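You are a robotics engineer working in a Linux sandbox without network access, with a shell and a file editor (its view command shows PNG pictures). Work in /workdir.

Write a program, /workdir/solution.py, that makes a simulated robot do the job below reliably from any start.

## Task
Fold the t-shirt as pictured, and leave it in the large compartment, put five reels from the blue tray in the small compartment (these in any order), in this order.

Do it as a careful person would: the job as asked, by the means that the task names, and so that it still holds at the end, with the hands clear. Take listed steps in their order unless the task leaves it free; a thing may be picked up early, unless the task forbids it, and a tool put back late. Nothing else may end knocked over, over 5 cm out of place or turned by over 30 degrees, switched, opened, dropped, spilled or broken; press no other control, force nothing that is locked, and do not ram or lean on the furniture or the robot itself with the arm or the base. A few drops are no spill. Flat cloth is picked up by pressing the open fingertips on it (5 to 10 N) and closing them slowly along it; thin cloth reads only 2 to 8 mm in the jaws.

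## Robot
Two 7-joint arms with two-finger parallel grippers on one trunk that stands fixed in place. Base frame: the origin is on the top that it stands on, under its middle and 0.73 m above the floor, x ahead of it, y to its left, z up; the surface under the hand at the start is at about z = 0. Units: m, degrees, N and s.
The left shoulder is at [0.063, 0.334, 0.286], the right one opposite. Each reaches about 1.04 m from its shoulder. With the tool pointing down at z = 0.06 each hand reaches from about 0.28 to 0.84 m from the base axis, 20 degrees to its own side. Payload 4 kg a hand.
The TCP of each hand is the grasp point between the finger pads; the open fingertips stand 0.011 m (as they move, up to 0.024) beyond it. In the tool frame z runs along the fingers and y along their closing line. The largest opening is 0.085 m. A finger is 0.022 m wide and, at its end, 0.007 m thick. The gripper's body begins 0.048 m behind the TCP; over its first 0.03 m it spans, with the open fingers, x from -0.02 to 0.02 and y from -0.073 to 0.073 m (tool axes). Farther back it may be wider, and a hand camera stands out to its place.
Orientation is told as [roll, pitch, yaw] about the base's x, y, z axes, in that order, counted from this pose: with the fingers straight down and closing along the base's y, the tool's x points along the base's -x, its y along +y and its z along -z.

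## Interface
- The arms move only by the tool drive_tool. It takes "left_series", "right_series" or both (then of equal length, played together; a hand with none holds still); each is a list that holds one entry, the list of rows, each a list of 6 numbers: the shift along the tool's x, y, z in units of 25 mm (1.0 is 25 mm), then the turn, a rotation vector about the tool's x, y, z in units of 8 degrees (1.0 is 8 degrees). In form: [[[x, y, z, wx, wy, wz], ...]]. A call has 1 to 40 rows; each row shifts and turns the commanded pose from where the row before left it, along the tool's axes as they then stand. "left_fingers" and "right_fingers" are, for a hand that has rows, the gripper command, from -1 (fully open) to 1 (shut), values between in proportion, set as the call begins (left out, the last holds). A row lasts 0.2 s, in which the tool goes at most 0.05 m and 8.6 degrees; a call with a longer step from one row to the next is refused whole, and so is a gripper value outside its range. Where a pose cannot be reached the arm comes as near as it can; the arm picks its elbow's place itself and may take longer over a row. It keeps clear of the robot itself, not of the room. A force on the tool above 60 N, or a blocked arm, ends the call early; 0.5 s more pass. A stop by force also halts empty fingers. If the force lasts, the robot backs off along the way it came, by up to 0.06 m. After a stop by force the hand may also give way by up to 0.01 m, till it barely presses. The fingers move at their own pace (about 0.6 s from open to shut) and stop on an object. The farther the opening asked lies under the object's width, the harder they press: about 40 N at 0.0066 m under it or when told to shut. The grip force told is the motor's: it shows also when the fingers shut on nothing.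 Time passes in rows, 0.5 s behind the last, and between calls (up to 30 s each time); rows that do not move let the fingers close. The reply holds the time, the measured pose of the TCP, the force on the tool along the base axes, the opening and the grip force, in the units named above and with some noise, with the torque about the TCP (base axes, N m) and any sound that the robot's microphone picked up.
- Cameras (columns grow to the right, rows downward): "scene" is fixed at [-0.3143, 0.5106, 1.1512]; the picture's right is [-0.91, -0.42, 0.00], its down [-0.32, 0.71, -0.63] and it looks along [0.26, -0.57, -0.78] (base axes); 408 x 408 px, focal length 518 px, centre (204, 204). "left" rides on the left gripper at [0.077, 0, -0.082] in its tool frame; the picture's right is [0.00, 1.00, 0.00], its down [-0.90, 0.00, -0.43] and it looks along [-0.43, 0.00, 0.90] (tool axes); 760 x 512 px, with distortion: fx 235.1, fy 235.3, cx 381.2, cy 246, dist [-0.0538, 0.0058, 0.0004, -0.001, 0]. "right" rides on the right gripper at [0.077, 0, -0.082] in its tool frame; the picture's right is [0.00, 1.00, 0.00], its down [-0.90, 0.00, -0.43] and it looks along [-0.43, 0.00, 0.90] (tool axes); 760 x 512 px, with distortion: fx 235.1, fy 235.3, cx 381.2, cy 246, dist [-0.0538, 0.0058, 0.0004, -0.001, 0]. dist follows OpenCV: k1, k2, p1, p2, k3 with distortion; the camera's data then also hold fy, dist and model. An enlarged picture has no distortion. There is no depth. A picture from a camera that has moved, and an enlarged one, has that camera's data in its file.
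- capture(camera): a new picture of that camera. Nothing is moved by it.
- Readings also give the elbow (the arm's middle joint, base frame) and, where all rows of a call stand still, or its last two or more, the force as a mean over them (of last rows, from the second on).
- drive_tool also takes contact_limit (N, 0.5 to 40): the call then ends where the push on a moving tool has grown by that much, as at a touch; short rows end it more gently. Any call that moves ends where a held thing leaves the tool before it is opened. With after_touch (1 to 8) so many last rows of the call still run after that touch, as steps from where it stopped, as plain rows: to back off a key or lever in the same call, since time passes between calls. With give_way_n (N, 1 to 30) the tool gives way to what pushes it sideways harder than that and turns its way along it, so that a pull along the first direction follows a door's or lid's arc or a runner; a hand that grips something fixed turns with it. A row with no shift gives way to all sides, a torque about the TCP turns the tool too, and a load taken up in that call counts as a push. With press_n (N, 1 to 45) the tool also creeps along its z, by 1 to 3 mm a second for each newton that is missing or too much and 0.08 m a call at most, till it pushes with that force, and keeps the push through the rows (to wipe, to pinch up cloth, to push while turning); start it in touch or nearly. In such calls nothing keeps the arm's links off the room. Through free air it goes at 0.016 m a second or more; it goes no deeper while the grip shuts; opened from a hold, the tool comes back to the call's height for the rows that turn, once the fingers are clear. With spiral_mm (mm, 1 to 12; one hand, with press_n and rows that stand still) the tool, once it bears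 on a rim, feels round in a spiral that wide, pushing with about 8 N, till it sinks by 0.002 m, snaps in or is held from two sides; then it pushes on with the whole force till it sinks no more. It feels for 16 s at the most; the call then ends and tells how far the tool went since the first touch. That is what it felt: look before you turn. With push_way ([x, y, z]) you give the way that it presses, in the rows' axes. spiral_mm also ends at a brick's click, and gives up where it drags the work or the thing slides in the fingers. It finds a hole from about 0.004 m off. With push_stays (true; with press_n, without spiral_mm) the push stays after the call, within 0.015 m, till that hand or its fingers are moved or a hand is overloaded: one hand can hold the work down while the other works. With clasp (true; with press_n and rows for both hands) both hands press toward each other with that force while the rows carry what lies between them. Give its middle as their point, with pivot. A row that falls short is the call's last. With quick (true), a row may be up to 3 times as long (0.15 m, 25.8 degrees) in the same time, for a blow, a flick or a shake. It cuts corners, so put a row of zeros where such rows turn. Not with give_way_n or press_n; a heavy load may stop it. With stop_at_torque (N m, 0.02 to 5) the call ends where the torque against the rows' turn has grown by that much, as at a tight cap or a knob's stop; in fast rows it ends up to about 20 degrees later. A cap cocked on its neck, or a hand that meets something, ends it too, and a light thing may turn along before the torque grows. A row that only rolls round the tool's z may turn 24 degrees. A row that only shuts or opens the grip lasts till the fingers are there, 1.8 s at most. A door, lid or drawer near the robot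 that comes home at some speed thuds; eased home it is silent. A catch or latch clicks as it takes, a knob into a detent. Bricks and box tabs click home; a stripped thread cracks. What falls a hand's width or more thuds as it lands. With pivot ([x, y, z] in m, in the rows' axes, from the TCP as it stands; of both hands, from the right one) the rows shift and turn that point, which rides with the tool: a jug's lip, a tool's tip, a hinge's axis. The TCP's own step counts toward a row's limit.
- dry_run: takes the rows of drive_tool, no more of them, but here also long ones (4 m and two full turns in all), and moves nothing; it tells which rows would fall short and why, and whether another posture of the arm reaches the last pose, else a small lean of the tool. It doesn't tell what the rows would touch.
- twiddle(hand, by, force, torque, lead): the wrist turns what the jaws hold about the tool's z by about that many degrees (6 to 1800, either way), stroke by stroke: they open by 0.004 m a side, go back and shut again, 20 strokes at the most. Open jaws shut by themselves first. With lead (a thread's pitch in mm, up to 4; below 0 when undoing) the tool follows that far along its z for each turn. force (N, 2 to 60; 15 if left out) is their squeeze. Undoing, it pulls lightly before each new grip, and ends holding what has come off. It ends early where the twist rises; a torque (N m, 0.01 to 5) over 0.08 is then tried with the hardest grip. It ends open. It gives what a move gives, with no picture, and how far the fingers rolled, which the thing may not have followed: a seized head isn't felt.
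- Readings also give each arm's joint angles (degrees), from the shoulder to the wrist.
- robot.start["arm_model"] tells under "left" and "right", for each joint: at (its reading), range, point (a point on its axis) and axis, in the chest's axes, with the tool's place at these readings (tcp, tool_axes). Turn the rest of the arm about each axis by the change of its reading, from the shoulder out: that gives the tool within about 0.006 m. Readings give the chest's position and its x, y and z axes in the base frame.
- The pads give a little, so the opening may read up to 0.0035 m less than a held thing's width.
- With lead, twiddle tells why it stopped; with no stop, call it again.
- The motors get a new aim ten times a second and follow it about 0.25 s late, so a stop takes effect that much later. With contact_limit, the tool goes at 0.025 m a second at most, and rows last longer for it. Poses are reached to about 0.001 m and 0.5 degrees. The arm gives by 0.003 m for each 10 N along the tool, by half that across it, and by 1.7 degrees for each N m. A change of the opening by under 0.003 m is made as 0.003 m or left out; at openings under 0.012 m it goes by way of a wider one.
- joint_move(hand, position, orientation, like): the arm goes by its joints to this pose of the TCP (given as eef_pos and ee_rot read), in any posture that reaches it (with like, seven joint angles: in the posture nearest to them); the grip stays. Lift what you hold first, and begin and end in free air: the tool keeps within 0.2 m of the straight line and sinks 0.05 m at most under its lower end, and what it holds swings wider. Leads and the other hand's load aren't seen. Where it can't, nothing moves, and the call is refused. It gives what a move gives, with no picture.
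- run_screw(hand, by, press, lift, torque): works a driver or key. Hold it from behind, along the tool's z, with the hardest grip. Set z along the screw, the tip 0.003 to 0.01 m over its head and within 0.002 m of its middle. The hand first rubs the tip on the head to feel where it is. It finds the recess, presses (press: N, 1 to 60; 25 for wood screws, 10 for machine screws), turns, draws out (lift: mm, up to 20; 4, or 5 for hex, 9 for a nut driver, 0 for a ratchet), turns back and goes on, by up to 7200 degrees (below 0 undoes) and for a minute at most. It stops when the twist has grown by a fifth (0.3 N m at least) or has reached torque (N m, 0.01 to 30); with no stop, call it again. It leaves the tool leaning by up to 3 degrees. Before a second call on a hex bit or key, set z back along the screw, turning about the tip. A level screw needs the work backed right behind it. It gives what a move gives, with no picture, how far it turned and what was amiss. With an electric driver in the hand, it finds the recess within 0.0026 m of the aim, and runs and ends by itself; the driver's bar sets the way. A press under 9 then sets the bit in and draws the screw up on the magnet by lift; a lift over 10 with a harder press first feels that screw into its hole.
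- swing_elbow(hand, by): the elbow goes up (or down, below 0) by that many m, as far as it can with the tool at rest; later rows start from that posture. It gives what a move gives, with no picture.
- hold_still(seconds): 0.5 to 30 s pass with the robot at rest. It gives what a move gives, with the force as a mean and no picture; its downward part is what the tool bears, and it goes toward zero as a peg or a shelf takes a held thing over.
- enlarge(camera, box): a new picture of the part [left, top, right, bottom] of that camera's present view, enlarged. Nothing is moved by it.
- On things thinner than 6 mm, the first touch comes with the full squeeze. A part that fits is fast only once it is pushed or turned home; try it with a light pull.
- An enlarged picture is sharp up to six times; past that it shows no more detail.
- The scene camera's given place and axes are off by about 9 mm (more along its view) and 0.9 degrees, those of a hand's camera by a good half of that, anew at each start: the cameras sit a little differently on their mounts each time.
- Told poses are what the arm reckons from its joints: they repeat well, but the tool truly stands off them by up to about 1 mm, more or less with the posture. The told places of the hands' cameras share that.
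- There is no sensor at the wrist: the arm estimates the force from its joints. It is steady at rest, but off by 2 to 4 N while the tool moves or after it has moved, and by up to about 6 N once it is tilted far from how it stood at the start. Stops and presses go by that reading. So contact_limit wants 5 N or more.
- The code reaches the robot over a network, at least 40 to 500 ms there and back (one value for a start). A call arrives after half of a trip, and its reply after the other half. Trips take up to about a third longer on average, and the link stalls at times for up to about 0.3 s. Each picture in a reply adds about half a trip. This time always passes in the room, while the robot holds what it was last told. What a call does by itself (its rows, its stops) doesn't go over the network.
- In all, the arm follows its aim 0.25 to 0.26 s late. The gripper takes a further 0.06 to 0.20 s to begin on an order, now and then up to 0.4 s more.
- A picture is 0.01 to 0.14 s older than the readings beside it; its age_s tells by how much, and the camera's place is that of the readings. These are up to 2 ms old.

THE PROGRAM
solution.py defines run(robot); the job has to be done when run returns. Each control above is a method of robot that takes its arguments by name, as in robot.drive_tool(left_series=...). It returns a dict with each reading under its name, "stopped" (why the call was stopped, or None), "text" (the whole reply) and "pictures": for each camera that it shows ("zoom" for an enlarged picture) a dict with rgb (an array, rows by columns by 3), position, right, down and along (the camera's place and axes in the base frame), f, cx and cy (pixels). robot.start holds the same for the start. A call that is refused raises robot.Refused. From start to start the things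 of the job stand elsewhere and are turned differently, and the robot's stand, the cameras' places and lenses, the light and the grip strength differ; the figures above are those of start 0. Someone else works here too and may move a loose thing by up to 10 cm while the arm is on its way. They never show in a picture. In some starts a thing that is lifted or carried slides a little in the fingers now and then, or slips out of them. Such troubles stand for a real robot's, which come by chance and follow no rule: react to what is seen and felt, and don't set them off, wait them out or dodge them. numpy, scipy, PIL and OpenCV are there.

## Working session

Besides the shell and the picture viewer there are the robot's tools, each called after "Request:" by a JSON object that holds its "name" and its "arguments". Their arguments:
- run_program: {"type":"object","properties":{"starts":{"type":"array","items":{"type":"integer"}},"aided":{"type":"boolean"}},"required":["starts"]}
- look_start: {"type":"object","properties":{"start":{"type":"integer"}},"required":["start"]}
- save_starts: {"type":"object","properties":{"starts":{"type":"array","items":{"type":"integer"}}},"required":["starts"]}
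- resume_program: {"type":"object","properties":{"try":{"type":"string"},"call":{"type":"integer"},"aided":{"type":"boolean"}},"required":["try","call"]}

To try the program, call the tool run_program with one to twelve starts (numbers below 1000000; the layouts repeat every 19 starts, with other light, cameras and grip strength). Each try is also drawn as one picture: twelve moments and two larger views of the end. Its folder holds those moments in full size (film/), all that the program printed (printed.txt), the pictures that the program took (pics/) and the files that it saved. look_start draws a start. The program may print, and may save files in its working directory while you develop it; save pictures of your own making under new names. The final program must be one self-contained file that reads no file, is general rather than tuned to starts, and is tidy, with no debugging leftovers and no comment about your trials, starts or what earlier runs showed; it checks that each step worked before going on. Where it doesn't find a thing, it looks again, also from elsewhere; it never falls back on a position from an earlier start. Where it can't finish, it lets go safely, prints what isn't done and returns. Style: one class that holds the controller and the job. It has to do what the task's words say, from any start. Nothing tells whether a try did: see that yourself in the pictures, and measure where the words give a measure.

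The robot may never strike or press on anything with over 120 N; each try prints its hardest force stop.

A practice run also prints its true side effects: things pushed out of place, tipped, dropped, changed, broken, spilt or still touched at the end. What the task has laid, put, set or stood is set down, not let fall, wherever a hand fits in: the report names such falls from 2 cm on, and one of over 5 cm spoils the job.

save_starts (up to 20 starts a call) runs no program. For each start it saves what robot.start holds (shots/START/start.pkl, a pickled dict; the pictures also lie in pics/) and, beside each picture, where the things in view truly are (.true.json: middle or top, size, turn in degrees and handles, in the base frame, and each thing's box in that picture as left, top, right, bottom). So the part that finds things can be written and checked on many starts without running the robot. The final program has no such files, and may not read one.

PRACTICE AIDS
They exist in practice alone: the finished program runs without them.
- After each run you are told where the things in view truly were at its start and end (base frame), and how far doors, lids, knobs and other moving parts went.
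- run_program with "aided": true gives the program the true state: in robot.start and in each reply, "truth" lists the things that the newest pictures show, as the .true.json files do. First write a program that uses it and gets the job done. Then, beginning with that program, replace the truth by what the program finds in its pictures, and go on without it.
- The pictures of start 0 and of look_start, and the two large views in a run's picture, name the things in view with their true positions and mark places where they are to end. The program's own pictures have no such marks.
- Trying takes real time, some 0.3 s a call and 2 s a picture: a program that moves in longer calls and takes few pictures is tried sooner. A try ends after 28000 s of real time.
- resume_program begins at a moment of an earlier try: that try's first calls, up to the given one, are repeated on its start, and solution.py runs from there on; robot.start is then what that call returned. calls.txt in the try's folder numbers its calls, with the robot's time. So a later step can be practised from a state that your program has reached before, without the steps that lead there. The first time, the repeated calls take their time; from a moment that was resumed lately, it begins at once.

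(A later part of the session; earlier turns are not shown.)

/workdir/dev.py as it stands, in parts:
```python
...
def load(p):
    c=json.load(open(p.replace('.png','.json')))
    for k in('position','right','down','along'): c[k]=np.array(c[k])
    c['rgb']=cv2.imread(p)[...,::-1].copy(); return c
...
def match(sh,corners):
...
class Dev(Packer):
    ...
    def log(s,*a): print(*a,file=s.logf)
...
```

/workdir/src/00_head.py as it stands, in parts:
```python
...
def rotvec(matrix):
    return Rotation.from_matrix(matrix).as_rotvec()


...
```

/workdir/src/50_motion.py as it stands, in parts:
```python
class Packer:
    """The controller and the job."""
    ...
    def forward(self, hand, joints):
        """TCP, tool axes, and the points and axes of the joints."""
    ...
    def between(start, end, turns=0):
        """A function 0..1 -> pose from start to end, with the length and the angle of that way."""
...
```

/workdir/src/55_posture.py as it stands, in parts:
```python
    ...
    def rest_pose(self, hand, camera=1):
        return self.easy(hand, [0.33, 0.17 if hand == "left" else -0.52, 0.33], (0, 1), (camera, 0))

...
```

```bash
cd /workdir && cat fake.py | head -80; cat summ.py; python3 summ.py '023_start*' | cut -c1-900
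```

```text
"""kinematic stand-in for the robot: finds Python errors and poses out of reach"""
import os; os.chdir('/workdir/w')
import sys; sys.path.insert(0,'/workdir')
import dev
from dev import *
class Fake:
    class Refused(Exception): pass
    def __init__(s,st=0):
        z=pickle.load(open(f'/workdir/shots/{st}/start.pkl','rb')); s.start=z; s.z={k:v for k,v in z.items() if k not in('pictures','arm_model')}; s.P=Packer(s); s.z['text']=''; s.z['stopped']=None
        s.pose={h:s.P.pose(h) for h in HANDS}; s.held=0.003; s.blank=dict(z['pictures']['left']); s.notes=[]
    def ik(s,h,pos,rot):
        q=np.array(s.z[h+'_joint angles'],float); low,high=np.transpose(s.P.models[h]['range'])
        for _ in range(8):
            tcp,axes,points,hinges=s.P.forward(h,q); e=np.r_[pos-tcp,0.3*rotvec(rot@axes.T)]
            if np.linalg.norm(e)<0.0005: break
            J=np.vstack([np.cross(hinges,tcp-points).T,0.3*hinges.T]); I=J.T@np.linalg.inv(J@J.T+3e-4*np.eye(6))
            q=np.clip(q+np.clip(np.degrees(I@e+(np.eye(7)-I@J)@(np.eye(7)[2]*np.radians(-0.05*q[2]))),-25,25),low,high)
        s.z[h+'_joint angles']=q.tolist(); return np.linalg.norm(e)
    def put(s,h,p,r):
        s.pose[h]=(p,r); s.z[h+'_eef_pos']=p.tolist(); s.z[h+'_ee_rot']=Rotation.from_matrix(r@DOWN).as_euler('xyz',degrees=True).tolist()
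    def drive_tool(s,**k):
        worst={}; n=0; near=9
        series={h:k[h+'_series'][0] for h in HANDS if h+'_series' in k}
        n=len(list(series.values())[0]); assert 1<=n<=40 and all(len(v)==n for v in series.values())
        for i in range(n):
            for h,rows in series.items():
                row=np.array(rows[i]); p,r=s.pose[h]; lim=3 if k.get('quick') else 1
                if np.linalg.norm(row[:3])*0.025>0.05*lim+1e-6 or np.linalg.norm(row[3:])*8>8.6*lim: raise s.Refused('long row')
                p=p+r@row[:3]*0.025; r=r@Rotation.from_rotvec(row[3:]*8,degrees=True).as_matrix(); s.put(h,p,r)
                worst[h]=max(worst.get(h,0),s.ik(h,p,r))
            pts={h:np.array([s.pose[h][0]+s.pose[h][1]@c for c in([0,0,-0.06],[0.077,0,-0.082],[0,0,-0.15],[0,0,-0.23],[0,0,-0.31])]) for h in HANDS}
            near=min(near,np.linalg.norm(pts['left'][:,None]-pts['right'],axis=2).min())
        for h in series:
            if h+'_fingers' in k:
                g=(1-k[h+'_fingers'])/2*OPEN; s.z[h+'_finger_gap']=max(g,s.held)
        s.z['time']+=0.2*n+0.7
        s.z['text']='\n'.join([f'SHORT {h} {w:.3f}' for h,w in worst.items() if w>0.005]+([f'NEAR {near:.3f}'] if near<0.1 else []))
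        return dict(s.z)
    def joint_move(s,hand,position,orientation,like):
        s.z[hand+'_joint angles']=like; r=rpy(*orientation)
        for _ in range(3): s.ik(hand,np.array(position),r)
        s.put(hand,np.array(position),r); s.z['time']+=3; return dict(s.z)
    def hold_still(s,seconds): return dict(s.z)
    def capture(s,camera): return dict(pictures={camera:s.blank},text='')
    def enlarge(s,camera,box): return dict(pictures={'zoom':s.blank},text='')
def make(st=0):
    f=Fake(st); s=Dev(f); s.mounts={h:np.zeros(6) for h in HANDS}; s.wood={h:np.zeros(2) for h in HANDS}
    for n,key in(('leaflet','leaflet'),('kit tray','kit tray')):
        t=truth0(n,st); a=(t['yaw']+180)%180-90; c=np.array(t['centre'][:2])-(0.0965*heading(a) if n=='leaflet' else 0); s.place[key]=np.r_[c,a]
    dev.refine=lambda thing,cams,pose:pose
    s.travel({h:s.rest_pose(h) for h in HANDS},dict.fromkeys(HANDS,OPEN),0.35)
    return f,s
def drawn(poly,pose,pale=None):
    """a shirt seen as this polygon"""
    view=SimpleNamespace(res=0.001,corner=np.array([WALL,0.42])); x,y=np.meshgrid(np.arange(WALL,0,-0.001),np.arange(0.42,-0.75,-0.001),indexing='ij')
    rgb=np.full(x.shape+(3,),(200,160,100),np.uint8); cv2.fillPoly(rgb,[((view.corner-placed(pose,poly))[:,::-1]*1000).round().astype(np.int32)],(220,130,170))
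    view.rgb=rgb; view.xy=np.dstack([x,y]); view.seen=np.ones(x.shape,bool); view.light=rgb.mean(-1).astype(np.float32); view.tint=chroma(rgb,1.2)-chroma(rgb,1.2)[0,0]
    old=dev.top_view; dev.top_view=lambda *a:view
    try: return dev._shirt_in(None)
    finally: dev.top_view=old
def script(*shirts):
    q=list(shirts); dev.shirt_in=lambda *a:q.pop(0) if len(q)>1 else q[0]
def report(s,tag=''):
    L=open('log.txt').read().split('\n'); out=[]
    for i,l in enumerate(L):
        if 'SHORT' in l or 'NEAR' in l or 'FAILED' in l or 'Error' in l or 'File "built"' in l:
            out.append(([m for m in L[:i] if m.startswith('>')] or [''])[-1][:40]+' | '+L[i-1][:70]+' | '+l[:150])
    print(tag,f"{s.state['time']:.0f}s",*out[:12],sep='\n  ' if out else ' ')
import sys,glob,re
# one line per start: the chain of steps
for R in sorted(glob.glob('/workdir/runs/'+sys.argv[1])):
    out=[]; L=open(R+'/log.txt').read().split('\n')
    for l in L:
        m=re.match(r'>+ (\w+) @(\d+) (\d+)s',l)
        if m and m[1] in 'shake_out take_sleeves lay_by_hem swap_hem fold_sides fold_hem turn_into_tray inspect pack_reels return_tray return_leaflet look_for shift'.split(): out.append(f"{m[1].replace('_','')[:7]}@{m[2]}")
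        if m and m[1]=='draw_out': out.append('d')
        m=re.match(r'<+ (\w+) FAILED @(\d+) (.*)',l)
        if m and not (out and out[-1].startswith('!') and f'@{m[2]}' in out[-1]): out.append(f"!{m[1]}@{m[2]}({' '.join(m[3].split()[1:4])})")
    print(R.split('/')[-1][4:],re.findall(r'#\d+ (\d+s/\d+)','\n'.join(L))[-1],' '.join(out))
start19 605s/4227 shakeou@43 d d takesle@71 laybyhe@81 foldsid@93 !fold_sides@129(sides did not) !put_down_cloth@130(left hand fell) !put_down_cloth@131(left hand fell) !put_down_cloth@132(left hand fell) shakeou@137 d d takesle@165 laybyhe@175 laybyhe@187 laybyhe@199 shakeou@211 d d !spread@235(shirt would not) returnl@237
start20 66s/102 !slide_leaflet@20(left hand fell) returnl@22 !slide_leaflet@25(left hand fell)
start21 536s/3441 shakeou@43 d d takesle@71 laybyhe@81 laybyhe@92 !pinch@93(left hand fell) laybyhe@98 !pinch@99(left hand fell) shakeou@103 d takesle@121 !take_sleeves@121(corner of the) !put_down_cloth@122(left hand fell) !put_down_cloth@123(left hand fell) !put_down_cloth@124(left hand fell) takesle@129 !take_sleeves@129(corner of the) !put_down_cloth@130(left hand fell) !put_down_cloth@131(left hand fell) !put_down_cloth@132(left hand fell) shakeou@137 d takesle@155 laybyhe@165 laybyhe@176 swaphem@179 !spread@196(shirt would not) returnl@198
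start22 608s/4265 shakeou@43 d d shakeou@71 d takesle@88 shakeou@98 d d shakeou@125 d laybyhe@142 swaphem@147 laybyhe@166 laybyhe@178 !pinch@179(left hand fell) shakeou@185 d d !spread@209(shirt would not) returnl@211 lookfor@235 lookfor@241 lookfor@247 lookfor@253 !slide_leaflet@257(leaflet is not)
start23 610s/3443 shakeou@43 d d takesle@70 shakeou@80 d takesle@98 laybyhe@108 laybyhe@120 !pinch@121(right hand fell) laybyhe@126 !pinch@127(right hand fell) shakeou@131 d takesle@149 laybyhe@159 laybyhe@171 !pinch@172(right hand fell) laybyhe@176 !pinch@177(right hand fell) shakeou@181 d takesle@199 !spread@206(shirt would not) returnl@208 lookfor@220 lookfor@226 lookfor@236 lookfor@242 lookfor@248 lookfor@254 !slide_leaflet@258(leaflet is not)
start24 609s/3017 shakeou@44 d d takesle@72 laybyhe@82 laybyhe@93 !pinch@94(left hand fell) laybyhe@99 !pinch@100(left hand fell) shakeou@105 !pinch@107(right hand fell) laybyhe@112 !pinch@113(left hand fell) laybyhe@117 !pinch@118(left hand fell) laybyhe@122 !pinch@123(left hand fell) shakeou@127 d takesle@145 laybyhe@156 laybyhe@167 !pinch@168(left hand fell) laybyhe@173 !pinch@174(left hand fell) shakeou@179 !pinch@181(right hand fell) laybyhe@186 !pinch@187(right hand fell) laybyhe@191 !pinch@192(right hand fell) laybyhe@196 !pinch@197(right hand fell) !spread@198(shirt would not) returnl@200 lookfor@224 lookfor@233 lookfor@242 lookfor@251 !slide_leaflet@258(leaflet is not)
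start25 362s/2469 shakeou@43 d d takesle@72 laybyhe@82 foldsid@94 foldhem@131 !fold_hem@140(right hand fell) !put_down_cloth@141(left hand fell) !put_down_cloth@142(left hand fell) !put_down_cloth@143(left hand fell) !spread@146(left hand fell) returnl@148
start26 632s/3475 shakeou@44 d d takesle@72 laybyhe@82 laybyhe@94 !pinch@95(left hand fell) laybyhe@100 !pinch@101(left hand fell) shakeou@106 d takesle@123 laybyhe@134 laybyhe@146 swaphem@149 laybyhe@169 shakeou@182 d takesle@200 !spread@207(shirt would not) returnl@209 lookfor@221 lookfor@231 lookfor@246 lookfor@255 lookfor@262 lookfor@268 !slide_leaflet@272(leaflet is not)
start27 104s/214 !slide_leaflet@55(leaflet did not) returnl@57
start28 578s/3552 shakeou@44 d d takesle@72 laybyhe@82 swaphem@87 laybyhe@107 !pinch@108(in row 8) laybyhe@114 !pinch@115(left hand fell) shakeou@121 d takesle@139 laybyhe@149 foldsid@160 !fold_sides@178(first side did) !put_down_cloth@179(left hand fell) !put_down_cloth@180(left hand fell) !put_down_cloth@181(left hand fell) shakeou@186 d d !spread@210(shirt would not) returnl@212
start29 585s/4210 shakeou@43 d d shakeou@71 d d shakeou@98 d takesle@116 !take_sleeves@116(corner of the) !put_down_cloth@117(left hand fell) !put_down_cloth@118(left hand fell) !put_down_cloth@119(left hand fell) takesle@124 !take_sleeves@124(corner of the) !put_down_cloth@125(left hand fell) !put_down_cloth@126(left hand fell) !put_down_cloth@127(left hand fell) shakeou@132 d d shakeou@159 d takesle@177 laybyhe@187 laybyhe@199 swaphem@202 !spread@219(shirt would not) returnl@221
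start30 502s/3248 shakeou@43 d d takesle@71 laybyhe@81 swaphem@86 foldsid@106 foldhem@143 !fold_hem@152(right hand fell) !put_down_cloth@153(left hand fell) !put_down_cloth@154(left hand fell) !put_down_cloth@155(left hand fell) shakeou@161 d !shake_out@174(left hand fell) !spread@178(left hand fell) returnl@180
```

```bash
cd /workdir && cat > t_ctl.py <<'E'
import re,glob,pickle,sys
import numpy as np
from dev import *
import dev
z=pickle.load(open('shots/0/start.pkl','rb'))
class R: start=z
P=Packer(R)
S=[]
for f in sorted(glob.glob('runs/023_*/log.txt')):
    last={}
    for l in open(f):
        m=re.match(r'#(\d+) (\d+)s/\d+ ([lr])(J?) (\[.*?\]) (\[.*?\]) F.* q(\[.*?\])(.*)',l)
        if not m: continue
        h={'l':'left','r':'right'}[m[3]]; p=np.array(eval(m[5]))/1000; r=rpy(*eval(m[6])); q=np.array(eval(m[7]),float); q+=0.5*np.sign(q)
        if h in last and not m[4] and 'STOP' not in m[8]:
            p0,r0,q0=last[h]
            rest=np.linalg.norm(p-P.rest_pose(h)[0])<0.005; over=np.linalg.norm(p-[0.375,-0.15,0.39])<0.005
            if (rest or over) and np.linalg.norm(p-p0)>0.1 and p0[2]>0.08 and np.abs(q0[[6]]).max()<170: S.append((h,p0,r0,q0,p,r,q,f[5:16]+'#'+m[1]))
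        last[h]=(p,r,q)
print(len(S))
def path(h,p0,r0,p,r,turns,ht):
    lifted=(at(p0,max(p0[2],ht)),r0); out=[]
    for a,b,t in(((p0,r0),lifted,0),(lifted,(p,r),turns)):
        f,L,A=Packer.between(a,b,t); n=int(max(L/0.03,A/7))+1
        out+=[f(x) for x in np.linspace(0,1,n+1)[1:]]
    return out
def sim(h,q,poses,W=np.ones(7),null=None):
    q=q.copy(); low,high=np.transpose(P.models[h]['range'])
    for pos,rot in poses:
        for k in range(2):
            tcp,axes,points,hinges=P.forward(h,q); e=np.r_[pos-tcp,0.3*rotvec(rot@axes.T)]
            J=np.vstack([np.cross(hinges,tcp-points).T,0.3*hinges.T]); I=(W[:,None]*J.T)@np.linalg.inv((J*W)@J.T+1e-4*np.eye(6))
            d=I@e
            if null is not None: d=d+(np.eye(7)-I@J)@null(h,q)
            q=np.clip(q+np.clip(np.degrees(d),-25,25),low,high)
    return q
def swivel(h,q):
    tcp,axes,pts,_=P.forward(h,q); s,e,w=pts[1],pts[3],pts[5]
    return q[2]
if __name__=='__main__':
    print(P.models['left']['range'],P.models['right']['range'])
    out=[]
    for h,p0,r0,q0,p,r,q,tag in S[:70]:
        best=min((sim(h,q0,path(h,p0,r0,p,r,t,0.15 if p[2]<0.35 else 0.2)) for t in(0,1,-1)),key=lambda x:abs(x[6]-q[6])+np.linalg.norm(P.forward(h,x)[0]-p)*1000)
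        print(tag,h[0],q0.astype(int),q.astype(int),best.astype(int))
E
python3 t_ctl.py
```

```text
528
[[-175.0, 175.0], [-126.0, 126.0], [-175.0, 175.0], [2.0, 145.0], [-175.0, 175.0], [-117.0, 117.0], [-175.0, 175.0]] [[-175.0, 175.0], [-126.0, 126.0], [-175.0, 175.0], [2.0, 145.0], [-175.0, 175.0], [-117.0, 117.0], [-175.0, 175.0]]
023_start19#30 l [  2  62 -47  91 -74  34 111] [ 21   0  -9 101   0  77 -30] [ 21   1  -9 101   0  77 -30]
023_start19#41 r [  24   53   42  107   61   52 -111] [-62   4 -29  98   2  77  32] [-10   2  26  99  -1  77  36]
023_start19#42 l [ 21   0  -9 101   0  77 -30] [ 47  48 -38  22  25 115 115] [ 47  47 -38  22  25 115 115]
023_start19#49 r [-62   4 -29  98   2  77  32] [-18  20 -66  79  15  95 133] [-18  20 -67  79  15  96 132]
023_start19#56 l [ 18  33  27 105 -20  45 109] [100  34 114 102 -31  92  16] [ 72   0  42 102   0  77 -29]
023_start19#60 l [ 31   1   1 100   0  78 -30] [ 48  46 -29  23  18 114 117] [ 49  46 -28  22  17 115 117]
023_start19#68 l [22 46 -9 77  8 57 56] [ 37   0   7 101   0  77 -30] [ 34   0   4 101   0  77 -30]
023_start19#68 r [  6  39  20  92 -16  51 110] [ 11   3  50 100  -2  77  39] [ 12   3  51 100  -2  77  39]
023_start19#70 l [ 37   0   7 101   0  77 -30] [ 49  46 -24  22  13 114 118] [ 49  46 -22  22  12 114 119]
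023_start19#72 l [ 49  46 -24  22  13 114 118] [ 36   0   6 101   0  77 -30] [ 35   0   5 101   0  77 -30]
023_start19#79 l [ 14  49 -25  75  22  59  46] [ 17   1 -12 101   0  77 -30] [ 16   1 -14 101   0  77 -30]
023_start19#79 r [-24  43 -31  90  26  53  74] [-49   3 -14  98   0  77  34] [-50   3 -15  98   0  77  34]
023_start19#80 l [ 17   1 -12 101   0  77 -30] [ 46  48 -43  22  29 116 114] [ 46  48 -42  23  28 115 114]
023_start19#90 l [ 81  25  15 119 -10  36  31] [ 69   0  39 102   0  77 -29] [ 72   0  42 102   0  77 -30]
023_start19#90 r [-28  36 -60 136  30  52  30] [-76   6 -45  97   4  78  30] [-89   8 -61  97   8  78  26]
023_start19#92 l [ 69   0  39 102   0  77 -29] [ 52  45  -9  23   3 114 122] [ 56  44   7  24 -10 113 125]
023_start19#94 l [ 52  45  -9  23   3 114 122] [ 48   0  19 102   0  77 -30] [ 50   0  20 102   0  77 -31]
023_start19#109 l [ 69  43   4  85 -20  59 -53] [ 49   0  19 101   0  77 -30] [ 49   0  19 101   0  77 -30]
023_start19#109 r [ 21  36 -16  99  13  45 -43] [-32   3   3  99   0  77  35] [-34   3   1  99   0  77  35]
023_start19#110 l [ 49   0  19 101   0  77 -30] [ 51  45 -14  23   6 114 120] [ 52  44 -10  24   3 113 121]
023_start19#112 l [ 51  45 -14  23   6 114 120] [ 44   0  14 102   0  77 -30] [ 45   0  15 102   0  77 -30]
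023_start19#127 l [ 57  60  13  45 -11  75 -47] [ 48   0  18 102   0  77 -29] [ 49   0  19 102   0  77 -29]
023_start19#127 r [ 31  18 -35 140  24  26 -86] [-21   2  15  99   0  78  36] [-24   2  11  99   0  78  36]
023_start19#128 l [ 48   0  18 102   0  77 -29] [ 51  45 -12  23   5 114 121] [ 52  45 -11  23   4 113 121]
023_start19#135 l [ 53  44  -6  19   0 117 122] [ 53   0  23 102   0  77 -30] [ 53   0  23 101   0  77 -29]
023_start19#136 l [ 53   0  23 102   0  77 -30] [ 51  46 -16  22   7 114 120] [ 53  44  -6  24   0 113 122]
023_start19#143 r [-20   2  15  99   0  77  36] [ 11  11 -19  79   0  94 148] [ 12  10 -19  79   1  94 148]
023_start19#150 l [ 28  36  42 106 -32  49 120] [ 98  39 116 102 -34  96  20] [112  17 104 102 -17  81  -5]
023_start19#154 l [ 24   1  -6 100   0  77 -31] [ 46  48 -42  23  28 115 114] [ 47  47 -35  23  23 115 115]
023_start19#162 l [29 45  4 78 -3 56 65] [ 51   0  21 102   0  77 -30] [ 51   0  21 102   0  77 -30]
023_start19#162 r [ 12  41  31  92 -25  53 118] [ 29   3  69 101  -3  77  39] [ 30   3  70 100  -3  77  40]
023_start19#164 l [ 51   0  21 102   0  77 -30] [ 51  45 -12  22   4 114 121] [ 52  45  -8  23   1 114 122]
023_start19#166 l [ 51  45 -12  22   4 114 121] [ 46   0  16 101   0  77 -30] [ 47   0  17 101   0  77 -29]
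023_start19#173 l [27 45  1 77  0 56 63] [ 47   0  17 101   0  78 -29] [ 47   0  16 101   0  77 -30]
023_start19#173 r [-23  42 -27  90  23  52  77] [-44   3  -9  99   0  77  34] [-45   3 -11  98   0  77  34]
023_start19#174 l [ 47   0  17 101   0  78 -29] [ 51  45 -13  23   5 114 120] [ 51  45 -12  22   4 114 121]
023_start19#184 l [ 84  25  20 120 -14  36  35] [ 75   0  45 102   0  77 -29] [ 78   0  48 102   0  77 -30]
023_start19#184 r [-19  31 -48 136  23  49  39] [-63   4 -29  98   2  78  32] [-65   4 -32  98   2  77  32]
023_start19#186 l [ 75   0  45 102   0  77 -29] [ 51  44 -12  24   5 113 121] [ 57  44  12  25 -13 113 126]
023_start19#196 l [ 91  26  30 121 -21  37  43] [ 90  -1  60 102   0  77 -30] [ 92  -1  61 102   1  77 -30]
023_start19#196 r [ -9  25 -32 137  15  46  52] [-38   3  -2  98   0  78  35] [-44   3  -9  98   0  77  34]
023_start19#198 l [ 90   0  59 102   1  77 -30] [ 51  44 -11  24   3 113 121] [ 59  44  21  23 -20 115 128]
023_start19#208 l [ 90  25  28 120 -20  37  42] [ 92  -1  61 102   1  77 -30] [ 89  -1  59 102   1  77 -30]
023_start19#208 r [ -8  25 -31 137  14  46  52] [-39   3  -4  98   0  78  35] [-42   3  -7  98   0  77  34]
023_start19#210 l [ 72   0  42 102   0  77 -30] [ 51  45 -15  23   7 114 120] [ 56  44  10  23 -12 114 126]
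023_start19#212 l [ 51  45 -15  23   7 114 120] [ 45   0  15 102   0  77 -30] [ 44   0  14 102   0  77 -30]
023_start19#218 l [ 45   0  15 102   0  77 -30] [ 51  45 -15  23   6 114 120] [ 51  45 -14  24   6 113 120]
023_start19#225 r [-51  45 -48  95  40  56  78] [-72   5 -39  98   3  77  32] [-73   5 -41  98   3  77  31]
023_start19#228 r [-72   5 -39  98   3  77  32] [-21  25 -77  78  20  98 126] [-20  24 -76  78  19  97 127]
023_start19#238 l [30 40  5 71 -3 68 65] [ 52   0  22 102   0  77 -29] [ 51   0  21 102   0  77 -30]
023_start19#238 r [  2  33  15  86  -9  62 104] [  0   2  37 100  -1  78  37] [  3   2  40 100  -1  78  38]
023_start19#249 r [ 71  76  70  71   4  97 -75] [ 69 -17  86 100  18  80  14] [ 69  -8  99 100   8  78  27]
023_start19#261 l [-43  72 -72 120 -33  21  92] [ -1   1 -32 101   1  77 -31] [ 47   0  17 102   0  77 -30]
023_start20#28 l [ 54 -52 120  93   3 117  99] [ 81  58 133 102 -44 117  45] [ 75  64 139 101 -45 117  53]
023_start21#30 l [  2  63 -48  92 -75  33 112] [ 20   1  -9 101   0  77 -30] [ 20   1  -9 101   0  77 -30]
023_start21#41 r [  22   52   39  108   64   54 -114] [-26   2   9  99   0  77  36] [-12   2  24  99  -1  77  36]
023_start21#42 l [ 20   1  -9 101   0  77 -30] [ 47  48 -39  22  25 115 115] [ 47  47 -39  23  25 115 115]
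023_start21#49 r [-26   2   9  99   0  77  36] [  1  12 -33  79   4  94 145] [  7  11 -26  79   2  93 146]
023_start21#56 l [ 18  33  26 105 -20  45 108] [101  33 113 102 -30  92  15] [ 71   0  41 102   0  77 -29]
023_start21#60 l [ 32   1   2 101   0  78 -30] [ 48  47 -29  22  17 115 117] [ 48  46 -27  23  16 114 117]
023_start21#68 l [24 45 -6 77  5 56 58] [ 40   0   9 101   0  77 -30] [ 38   0   8 101   0  77 -30]
023_start21#68 r [ 14  42  35  92 -28  54 121] [ 36   5  79 100  -5  78  44] [ 36   5  80 100  -5  78  44]
023_start21#70 l [ 40   0   9 101   0  77 -30] [ 50  46 -19  23  10 114 119] [ 50  45 -19  24  10 113 119]
023_start21#72 l [ 50  46 -19  23  10 114 119] [ 37   0   7 102   0  77 -31] [ 40   0  10 101   0  77 -31]
023_start21#79 l [ 13  49 -26  76  22  60  46] [ 15   1 -15 101   0  77 -30] [ 15   1 -15 101   0  77 -30]
023_start21#79 r [-23  42 -28  90  23  52  77] [-45   3 -10  98   0  77  34] [-46   3 -11  98   0  77  34]
023_start21#80 l [ 15   1 -15 101   0  77 -30] [ 47  49 -43  21  29 117 115] [ 47  49 -44  19  29 117 115]
023_start21#90 l [ 81  25  15 119 -11  37  31] [ 69   0  39 102   0  77 -29] [ 72   0  42 102   0  77 -30]
023_start21#90 r [-26  35 -58 136  29  51  32] [-73   5 -41  98   3  78  31] [-85   7 -55  97   6  78  28]
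023_start21#91 l [ 69   0  39 102   0  77 -29] [ 51  46 -14  22   6 114 120] [ 55  44   7  24 -10 113 125]
```

```bash
cd /workdir && cat mont.py; python3 mont.py 5 300 runs/023_start19/s{093,102,111,120,129}.jpg runs/023_start28/s{160,169,178}.jpg runs/023_start28/s178.jpg runs/023_start28/s178.jpg runs/023_start25/s{094,103,112,121,131}.jpg runs/023_start30/s{106,115,124,133,143}.jpg; sed -n 260,300p runs/023_start19/log.txt | cut -c1-200
```

```text
import sys,cv2,numpy as np,glob
def mont(files,out,cols=2,h=512):
    ims=[]
    for f in files:
        im=cv2.imread(f) if isinstance(f,str) else f
        im=cv2.resize(im,(int(im.shape[1]*h/im.shape[0]),h),interpolation=cv2.INTER_AREA if im.shape[0]>h else cv2.INTER_CUBIC)
        if isinstance(f,str): cv2.putText(im,f.split('/')[-1][:-4],(3,14),0,0.5,(0,255,255),1)
        ims.append(im)
    rows=[np.hstack(ims[i:i+cols]) for i in range(0,len(ims),cols)]
    W=max(r.shape[1] for r in rows)
    cv2.imwrite(out,np.vstack([np.pad(r,((0,0),(0,W-r.shape[1]),(0,0))) for r in rows]))
if __name__=='__main__':
    mont(sys.argv[3:],'/workdir/w/m.png',int(sys.argv[1]),int(sys.argv[2]))
#115 258s/2053 l [483,-2,29] [0,0,-180] F[0,-1,7] g4.1 q[44,49,11,87,-12,44,-28] 
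#115 258s/2053 r [174,-1,26] [0,0,-180] F[1,-1,5] g2.0 q[55,37,-20,124,31,23,-101] 
   S top 29 own [[158,-171,13],[164,-1,13],[491,2,1],[466,-114,28]] neck [579,-139,2] open 0.68
#116 260s/2106 l [481,-89,36] [0,0,-180] F[-1,1,0] g3.5 q[50,54,12,72,-12,54,-36] 
#116 260s/2106 r [175,-105,37] [0,0,-180] F[1,-1,1] g2.0 q[50,29,-15,141,36,12,-100] 
   S top 48 own [[158,-171,13],[165,-105,24],[496,-63,9],[467,-113,25]] neck [579,-139,2] open 0.52
#117 262s/2119 l [482,-90,36] [0,0,-180] F[-1,1,0] g19.7 q[50,54,12,72,-12,54,-36] 
   S top 47 own [[158,-171,13],[165,-105,24],[497,-56,9],[465,-113,25]] neck [579,-139,2] open 0.52
#118 263s/2131 l [482,-98,95] [0,0,-180] F[0,0,-2] g19.7 q[51,50,12,68,-11,62,-38] 
   S top 45 own [[158,-171,13],[165,-105,24],[497,-58,11],[466,-118,30]] neck [579,-139,2] open 0.52
#119 264s/2145 l [447,-93,214] [0,0,-180] F[0,1,0] g59.7 q[55,40,15,66,-10,75,-40] 
#120 264s capture left
   shirt s120.jpg mid[399,-131] area 0.063 print 0.00
   tip guess[472,-13] -> [470,-40]
>>>>> pinch @120 264s {left:([0.464,-0.048,0.024],<(3, 3)>)} 0.028
#121 266s/2164 l [464,-47,55] [0,0,-180] F[1,1,1] g27.5 q[50,48,12,82,-12,50,-34] 
   S top 44 own [[158,-171,13],[165,-105,24],[497,-58,11],[466,-118,30]] neck [579,-139,2] open 0.52
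#122 268s/2182 l [464,-50,29] [0,0,180] F[-1,2,9] g28.1 q[49,50,11,83,-12,47,-33] 
   S top 48 own [[158,-171,13],[165,-105,24],[495,-57,11],[466,-118,30]] neck [579,-139,2] open 0.52
#123 269s/2203 l [465,-50,30] [0,0,-180] F[0,2,8] g2.9 q[49,50,12,83,-12,47,-33] 
   S top 50 own [[159,-171,13],[165,-105,24],[497,-52,10],[467,-113,30]] neck [580,-136,2] open 0.52
#124 272s/2233 l [463,-182,43] [0,0,-180] F[0,2,3] g2.9 q[56,61,13,54,-12,65,-45] 
   S top 53 own [[161,-169,13],[165,-105,24],[495,-180,23],[463,-151,7]] neck [578,-134,2] open 0.34
#125 273s/2250 l [462,-181,42] [0,0,-180] F[0,1,3] g19.7 q[56,61,13,55,-12,64,-45] 
#125 273s/2250 r [175,-105,37] [0,0,-180] F[1,-1,1] g20.0 q[50,29,-15,141,36,12,-100] 
   S top 50 own [[162,-168,13],[163,-108,17],[492,-177,26],[463,-150,7]] neck [578,-134,2] open 0.36
#126 274s/2265 l [463,-202,102] [0,0,-180] F[-1,1,-2] g19.7 q[57,60,13,45,-11,75,-47] 
#126 274s/2265 r [175,-126,97] [0,0,-180] F[3,-1,1] g20.0 q[31,18,-35,140,24,26,-86] 
   S top 43 own [[163,-167,13],[165,-111,19],[494,-185,30],[463,-151,9]] neck [578,-134,2] open 0.36
#127 278s/2272 l [331,171,328] [0,0,180] F[0,1,1] g19.7 q[48,0,18,102,0,77,-29] 
#127 278s/2272 r [330,-520,332] [0,0,-180] F[1,0,2] g20.0 q[-21,2,15,99,0,78,36] 
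#128 281s/2277 l [375,-150,390] [0,5,0] F[2,0,0] g85.3 q[51,45,-12,23,5,114,121] 
#129 281s enlarge left
   shirt s129.jpg mid[357,-167] area 0.051 print 0.00
<<< fold_sides FAILED @129 the sides did not fold straight
>>> recover @129 281s the sides did not fold straight
>>>> put_down_cloth @129 281s 
#130 283s/2283 l [375,-150,402] [0,5,0] F[1,2,2] g29.6 q[53,46,-6,18,0,117,122] 
#130 283s/2283 r [331,-519,356] [0,0,-180] F[0,-1,0] g29.9 q[-20,2,15,95,0,82,36] 
<<<< put_down_cloth FAILED @130 the left hand fell short of its goal
>>>> put_down_cloth @130 283s 
```

View /workdir/w/m.png

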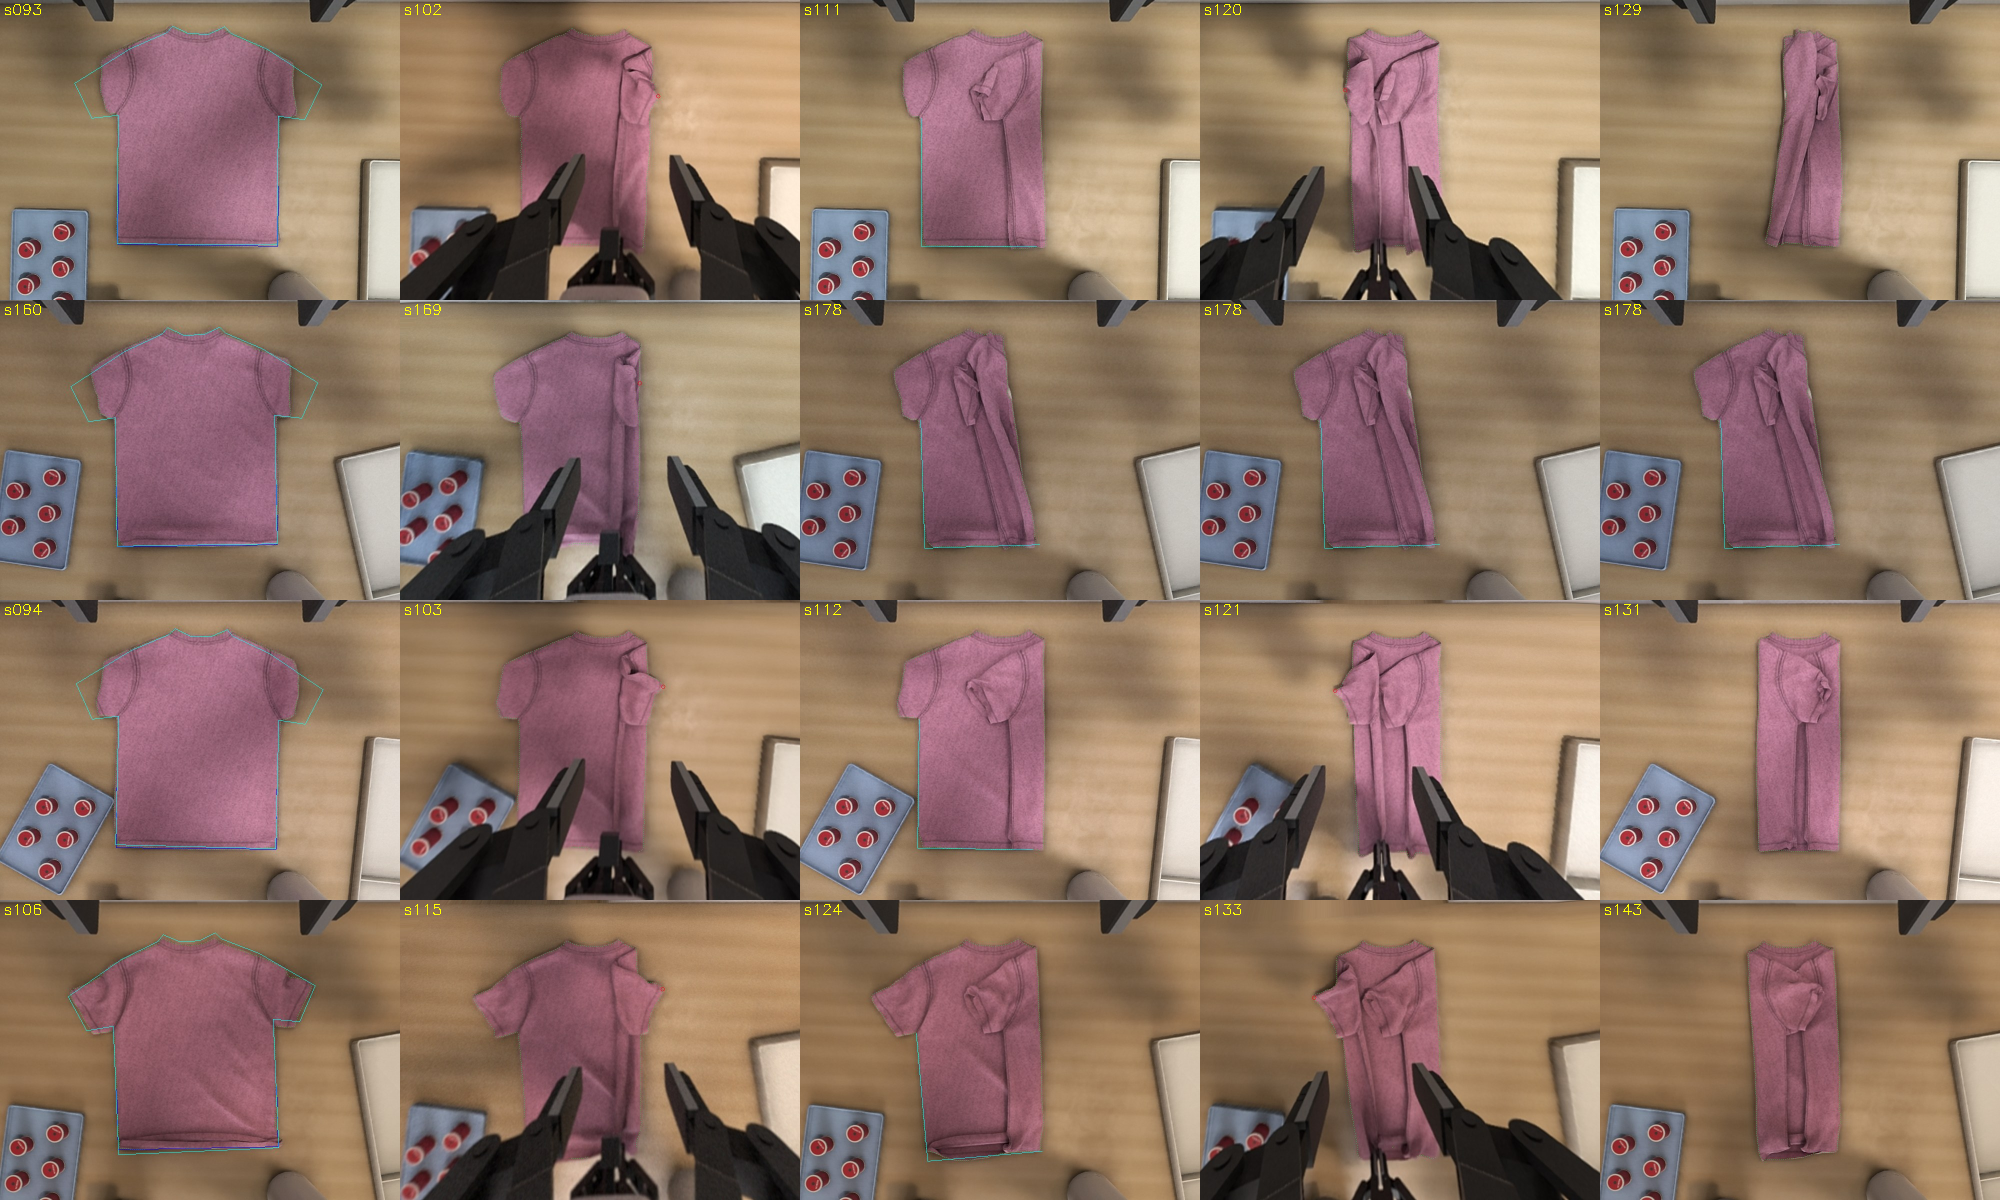

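```bash
cd /workdir && cat after.py; python3 after.py '02[03]_start*' lay_by_hem 7 215
```

```text
import sys,glob,re,cv2
from mont import mont
# snapshots of the spread loop that follow a given step
pat,step,cols,h=sys.argv[1],sys.argv[2],int(sys.argv[3]),int(sys.argv[4])
ims=[]
for R in sorted(glob.glob('/workdir/runs/'+pat)):
    L=open(R+'/log.txt').read().split('\n'); on=False
    for i,l in enumerate(L):
        if re.match(r'>>>> (%s) '%step,l): on=True
        elif re.match(r'>>>> (shake_out|take_sleeves|lay_by_hem|recover)',l) or 'FAILED' in l: on=False
        if on and l.startswith('   shirt s') and L[i+1].startswith('   match 4'):
            f=l.split()[1]; im=cv2.imread(R+'/'+f)[:560,70:730]; nxt=[m.split()[1] for m in L[i:] if m.startswith('>')][:1]
            t=f"{R[-2:]} {f[:4]} {' '.join(L[i+1].split()[2:])} {L[i+2].split()[-1] if 'settle' in L[i+2] else ''} {nxt[0][:8] if nxt else ''}"
            cv2.putText(im,t,(3,545),0,0.68,(255,0,0),2); ims.append(im); on=False
print(len(ims)); a=int(sys.argv[5]) if len(sys.argv)>5 else 0
mont(ims[a:a+24],'/workdir/w/m.png',cols,h)
21
```

View /workdir/w/m.png

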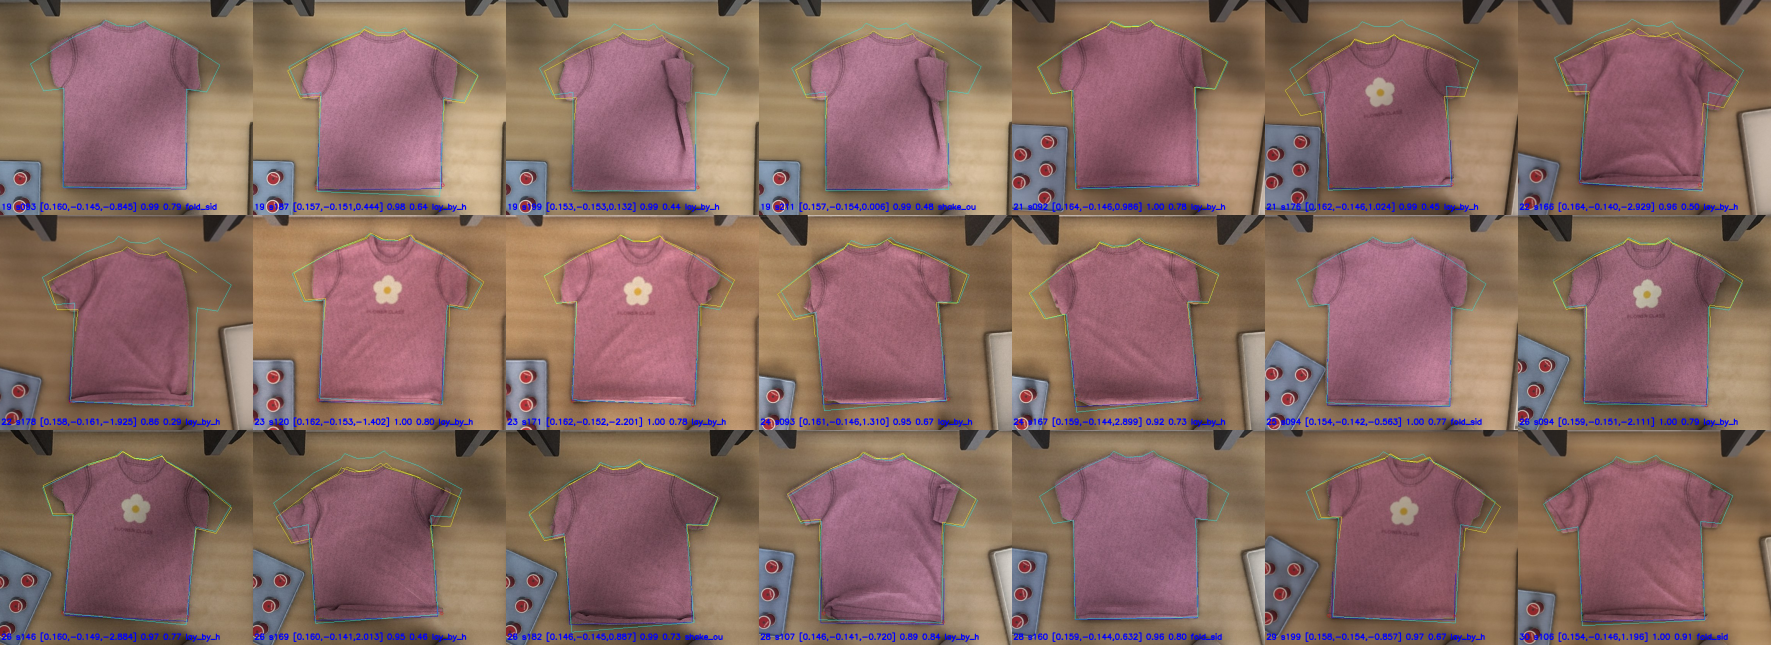

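```bash
cd /workdir && grep -A45 'swap_hem @' runs/023_start30/log.txt | cut -c1-150; ls runs/023_start{22,26,28,30}/s*.jpg | tr '\n' ' ' | sed 's/runs.023_start//g'; python3 mont.py 5 300 runs/023_start30/s{081,086,092,099,106}.jpg runs/023_start28/s{082,087,093,100,107}.jpg
```

```text
>>>>> swap_hem @86 204s ({left:([0.370,-0.002,0.202],<(3, 3)>),right:([0.370,-0.296,0.202],<(3, 3)>)},{left:([0.409,-0.002,0.489],<(3, 3)>),right:([0.
#87 212s/1665 l [551,-41,40] [0,0,0] F[1,0,-1] g3.2 q[43,56,14,66,-14,58,152] 
#87 212s/1665 r [258,-40,41] [0,0,180] F[2,-1,2] g3.2 q[-80,-61,-101,122,-70,66,15] 
   S top 36 own [[568,-40,16],[252,-40,6],[241,-206,1],[568,-218,1]] neck [387,-213,2] open 0.55
#88 213s/1684 l [551,-41,40] [0,0,0] F[1,0,-1] g40.5 q[43,56,14,66,-14,58,152] 
#88 213s/1684 r [259,-40,42] [0,0,180] F[1,0,2] g40.5 q[-80,-61,-101,122,-70,66,15] 
   S top 36 own [[565,-23,12],[254,-35,1],[241,-206,1],[568,-218,1]] neck [387,-213,2] open 0.56
#89 214s/1691 l [551,-41,101] [0,0,0] F[-1,-2,-1] g40.5 q[43,52,14,63,-13,65,151] 
#89 214s/1691 r [259,-40,102] [0,0,180] F[2,0,1] g40.5 q[-77,-52,-96,119,-58,67,8] 
   S top 36 own [[567,-25,2],[254,-35,1],[241,-206,1],[568,-218,1]] neck [387,-213,2] open 0.56
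#90 218s/1696 l [328,169,330] [0,0,-180] F[-2,0,-2] g40.5 q[104,30,112,103,-28,89,10] 
#90 218s/1696 r [331,-519,331] [0,0,180] F[1,0,1] g40.5 q[-91,9,-64,97,8,78,25] 
#91 225s/1707 lJ [328,169,330] [0,0,-180] F[-1,0,-2] g40.5 q[31,0,0,101,0,77,-31] 
#92 228s/1711 rJ [331,-519,332] [0,0,180] F[0,0,2] g40.5 q[-52,3,-18,98,1,78,33] 
#93 232s/1716 l [376,-150,391] [0,5,0] F[1,0,0] g85.2 q[48,46,-30,23,18,114,117] 
#94 232s enlarge left
   shirt s094.jpg mid[408,-147] area 0.084 print 0.02
   settle 4 [0.404,-0.022,-88.578] 1.00
#95 236s/1724 l [330,171,330] [0,0,-180] F[0,-1,-1] g85.2 q[37,0,7,101,0,77,-30] 
>>>>>> take_hem @95 236s shirt [0.404,-0.022,-88.578] 0.045
   tip guess[244,-26] -> [246,-33]
   tip guess[564,-18] -> [570,-20]
>>>>>>> pinch @95 236s {left:([0.261,-0.043,0.024],<(3, 3)>),right:([0.555,-0.030,0.024],<(3, 3)>)}
#96 240s/1729 l [261,-42,54] [0,0,-179] F[-1,0,-1] g32.0 q[61,36,0,109,0,34,-62] 
#96 240s/1729 r [555,-32,54] [0,0,2] F[0,0,2] g32.5 q[7,61,-49,74,48,65,119] 
#97 242s/1738 l [260,-43,26] [0,0,-179] F[-2,-1,2] g32.5 q[61,39,0,111,0,29,-62] 
#97 242s/1738 r [555,-30,26] [0,0,2] F[-1,-1,3] g32.5 q[8,63,-48,74,49,63,118] 
   S top 36 own [[568,-25,1],[254,-35,1],[241,-206,1],[568,-218,1]] neck [387,-213,2] open 0.56
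#98 244s/1765 l [261,-44,26] [0,0,-179] F[1,1,3] g4.8 q[61,39,0,111,0,28,-62] 
#98 244s/1765 r [556,-30,26] [0,0,1] F[0,-1,6] g3.6 q[8,63,-48,74,48,63,118] 
   S top 37 own [[568,-29,1],[258,-44,3],[241,-206,1],[568,-217,1]] neck [387,-213,2] open 0.56
#99 253s/1850 l [371,-4,203] [0,0,90] F[0,1,0] g4.4 q[39,26,-11,93,6,61,37] 
#99 253s/1850 r [369,-296,200] [0,0,-90] F[0,-2,2] g3.2 q[-34,13,-47,118,12,53,70] 
   S top 198 own [[370,-309,175],[371,-1,179],[556,59,4],[572,-340,4]] neck [629,-121,2] open 0.62
#100 253s capture left
   shirt s100.jpg mid[479,-74] area 0.072 print 0.00
#101 255s/1878 l [185,-3,42] [0,0,90] F[0,-1,-1] g4.4 q[62,33,-8,123,11,24,9] 
#101 255s/1878 r [193,-294,41] [-23,-8,-90] F[0,0,2] g3.2 q[-6,38,-31,139,30,35,36] 
   S top 38 own [[184,-311,19],[185,-1,19],[472,98,10],[488,-357,6]] neck [561,-127,2] open 0.89
#102 257s/1889 l [186,-3,42] [0,0,90] F[1,-1,-1] g40.5 q[62,33,-8,122,11,24,9] 
#102 257s/1889 r [194,-294,41] [-23,-8,-90] F[0,1,2] g40.5 q[-6,38,-31,139,30,35,36] 
   S top 22 own [[175,-310,15],[173,2,14],[472,98,10],[488,-357,6]] neck [561,-127,2] open 0.94
#103 258s/1896 l [185,-4,103] [0,0,90] F[-2,0,-2] g40.5 q[61,25,-10,120,7,35,13] 
#103 258s/1896 r [194,-293,101] [-23,-8,-90] F[-1,0,2] g40.5 q[-15,27,-41,136,19,48,45] 
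   S top 22 own [[174,-311,14],[173,2,14],[472,98,10],[488,-357,6]] neck [561,-127,2] open 0.94
#104 260s/1899 l [330,170,330] [0,0,-180] F[0,0,-2] g40.5 q[39,0,9,101,0,77,-30] 
22/s043.jpg 22/s050.jpg 22/s061.jpg 22/s071.jpg 22/s079.jpg 22/s088.jpg 22/s098.jpg 22/s106.jpg 22/s116.jpg 22/s125.jpg 22/s133.jpg 22/s142.jpg 22/s147.jpg 22/s154.jpg 22/s160.jpg 22/s166.jpg 22/s171.jpg 22/s178.jpg 22/s185.jpg 22/s192.jpg 22/s203.jpg 26/s044.jpg 26/s051.jpg 26/s062.jpg 26/s072.jpg 26/s082.jpg 26/s087.jpg 26/s094.jpg 26/s100.jpg 26/s106.jpg 26/s114.jpg 26/s123.jpg 26/s134.jpg 26/s139.jpg 26/s146.jpg 26/s157.jpg 26/s163.jpg 26/s169.jpg 26/s174.jpg 26/s182.jpg 26/s190.jpg 26/s200.jpg 28/s044.jpg 28/s051.jpg 28/s062.jpg 28/s072.jpg 28/s082.jpg 28/s087.jpg 28/s095.jpg 28/s101.jpg 28/s107.jpg 28/s114.jpg 28/s121.jpg 28/s129.jpg 28/s139.jpg 28/s149.jpg 28/s154.jpg 28/s160.jpg 28/s169.jpg 28/s178.jpg 28/s186.jpg 28/s193.jpg 28/s204.jpg 30/s043.jpg 30/s050.jpg 30/s061.jpg 30/s071.jpg 30/s081.jpg 30/s086.jpg 30/s094.jpg 30/s100.jpg 30/s106.jpg 30/s115.jpg 30/s124.jpg 30/s133.jpg 30/s143.jpg 30/s149.jpg 30/s161.jpg 30/s168.jpg [ WARN:0@0.027] global loadsave.cpp:275 findDecoder imread_('runs/023_start30/s092.jpg'): can't open/read file: check file path/integrity
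Traceback (most recent call last):
  File "/workdir/mont.py", line 13, in <module>
    mont(sys.argv[3:],'/workdir/w/m.png',int(sys.argv[1]),int(sys.argv[2]))
    ~~~~^^^^^^^^^^^^^^^^^^^^^^^^^^^^^^^^^^^^^^^^^^^^^^^^^^^^^^^^^^^^^^^^^^^
  File "/workdir/mont.py", line 6, in mont
    im=cv2.resize(im,(int(im.shape[1]*h/im.shape[0]),h),interpolation=cv2.INTER_AREA if im.shape[0]>h else cv2.INTER_CUBIC)
                          ^^^^^^^^
AttributeError: 'NoneType' object has no attribute 'shape'
```

```bash
cd /workdir && python3 mont.py 4 360 runs/023_start30/s{071,081,094,100}.jpg runs/023_start28/s{072,082,095,101}.jpg runs/023_start26/s{082,087,157,163}.jpg
```

```text
(no output)
```

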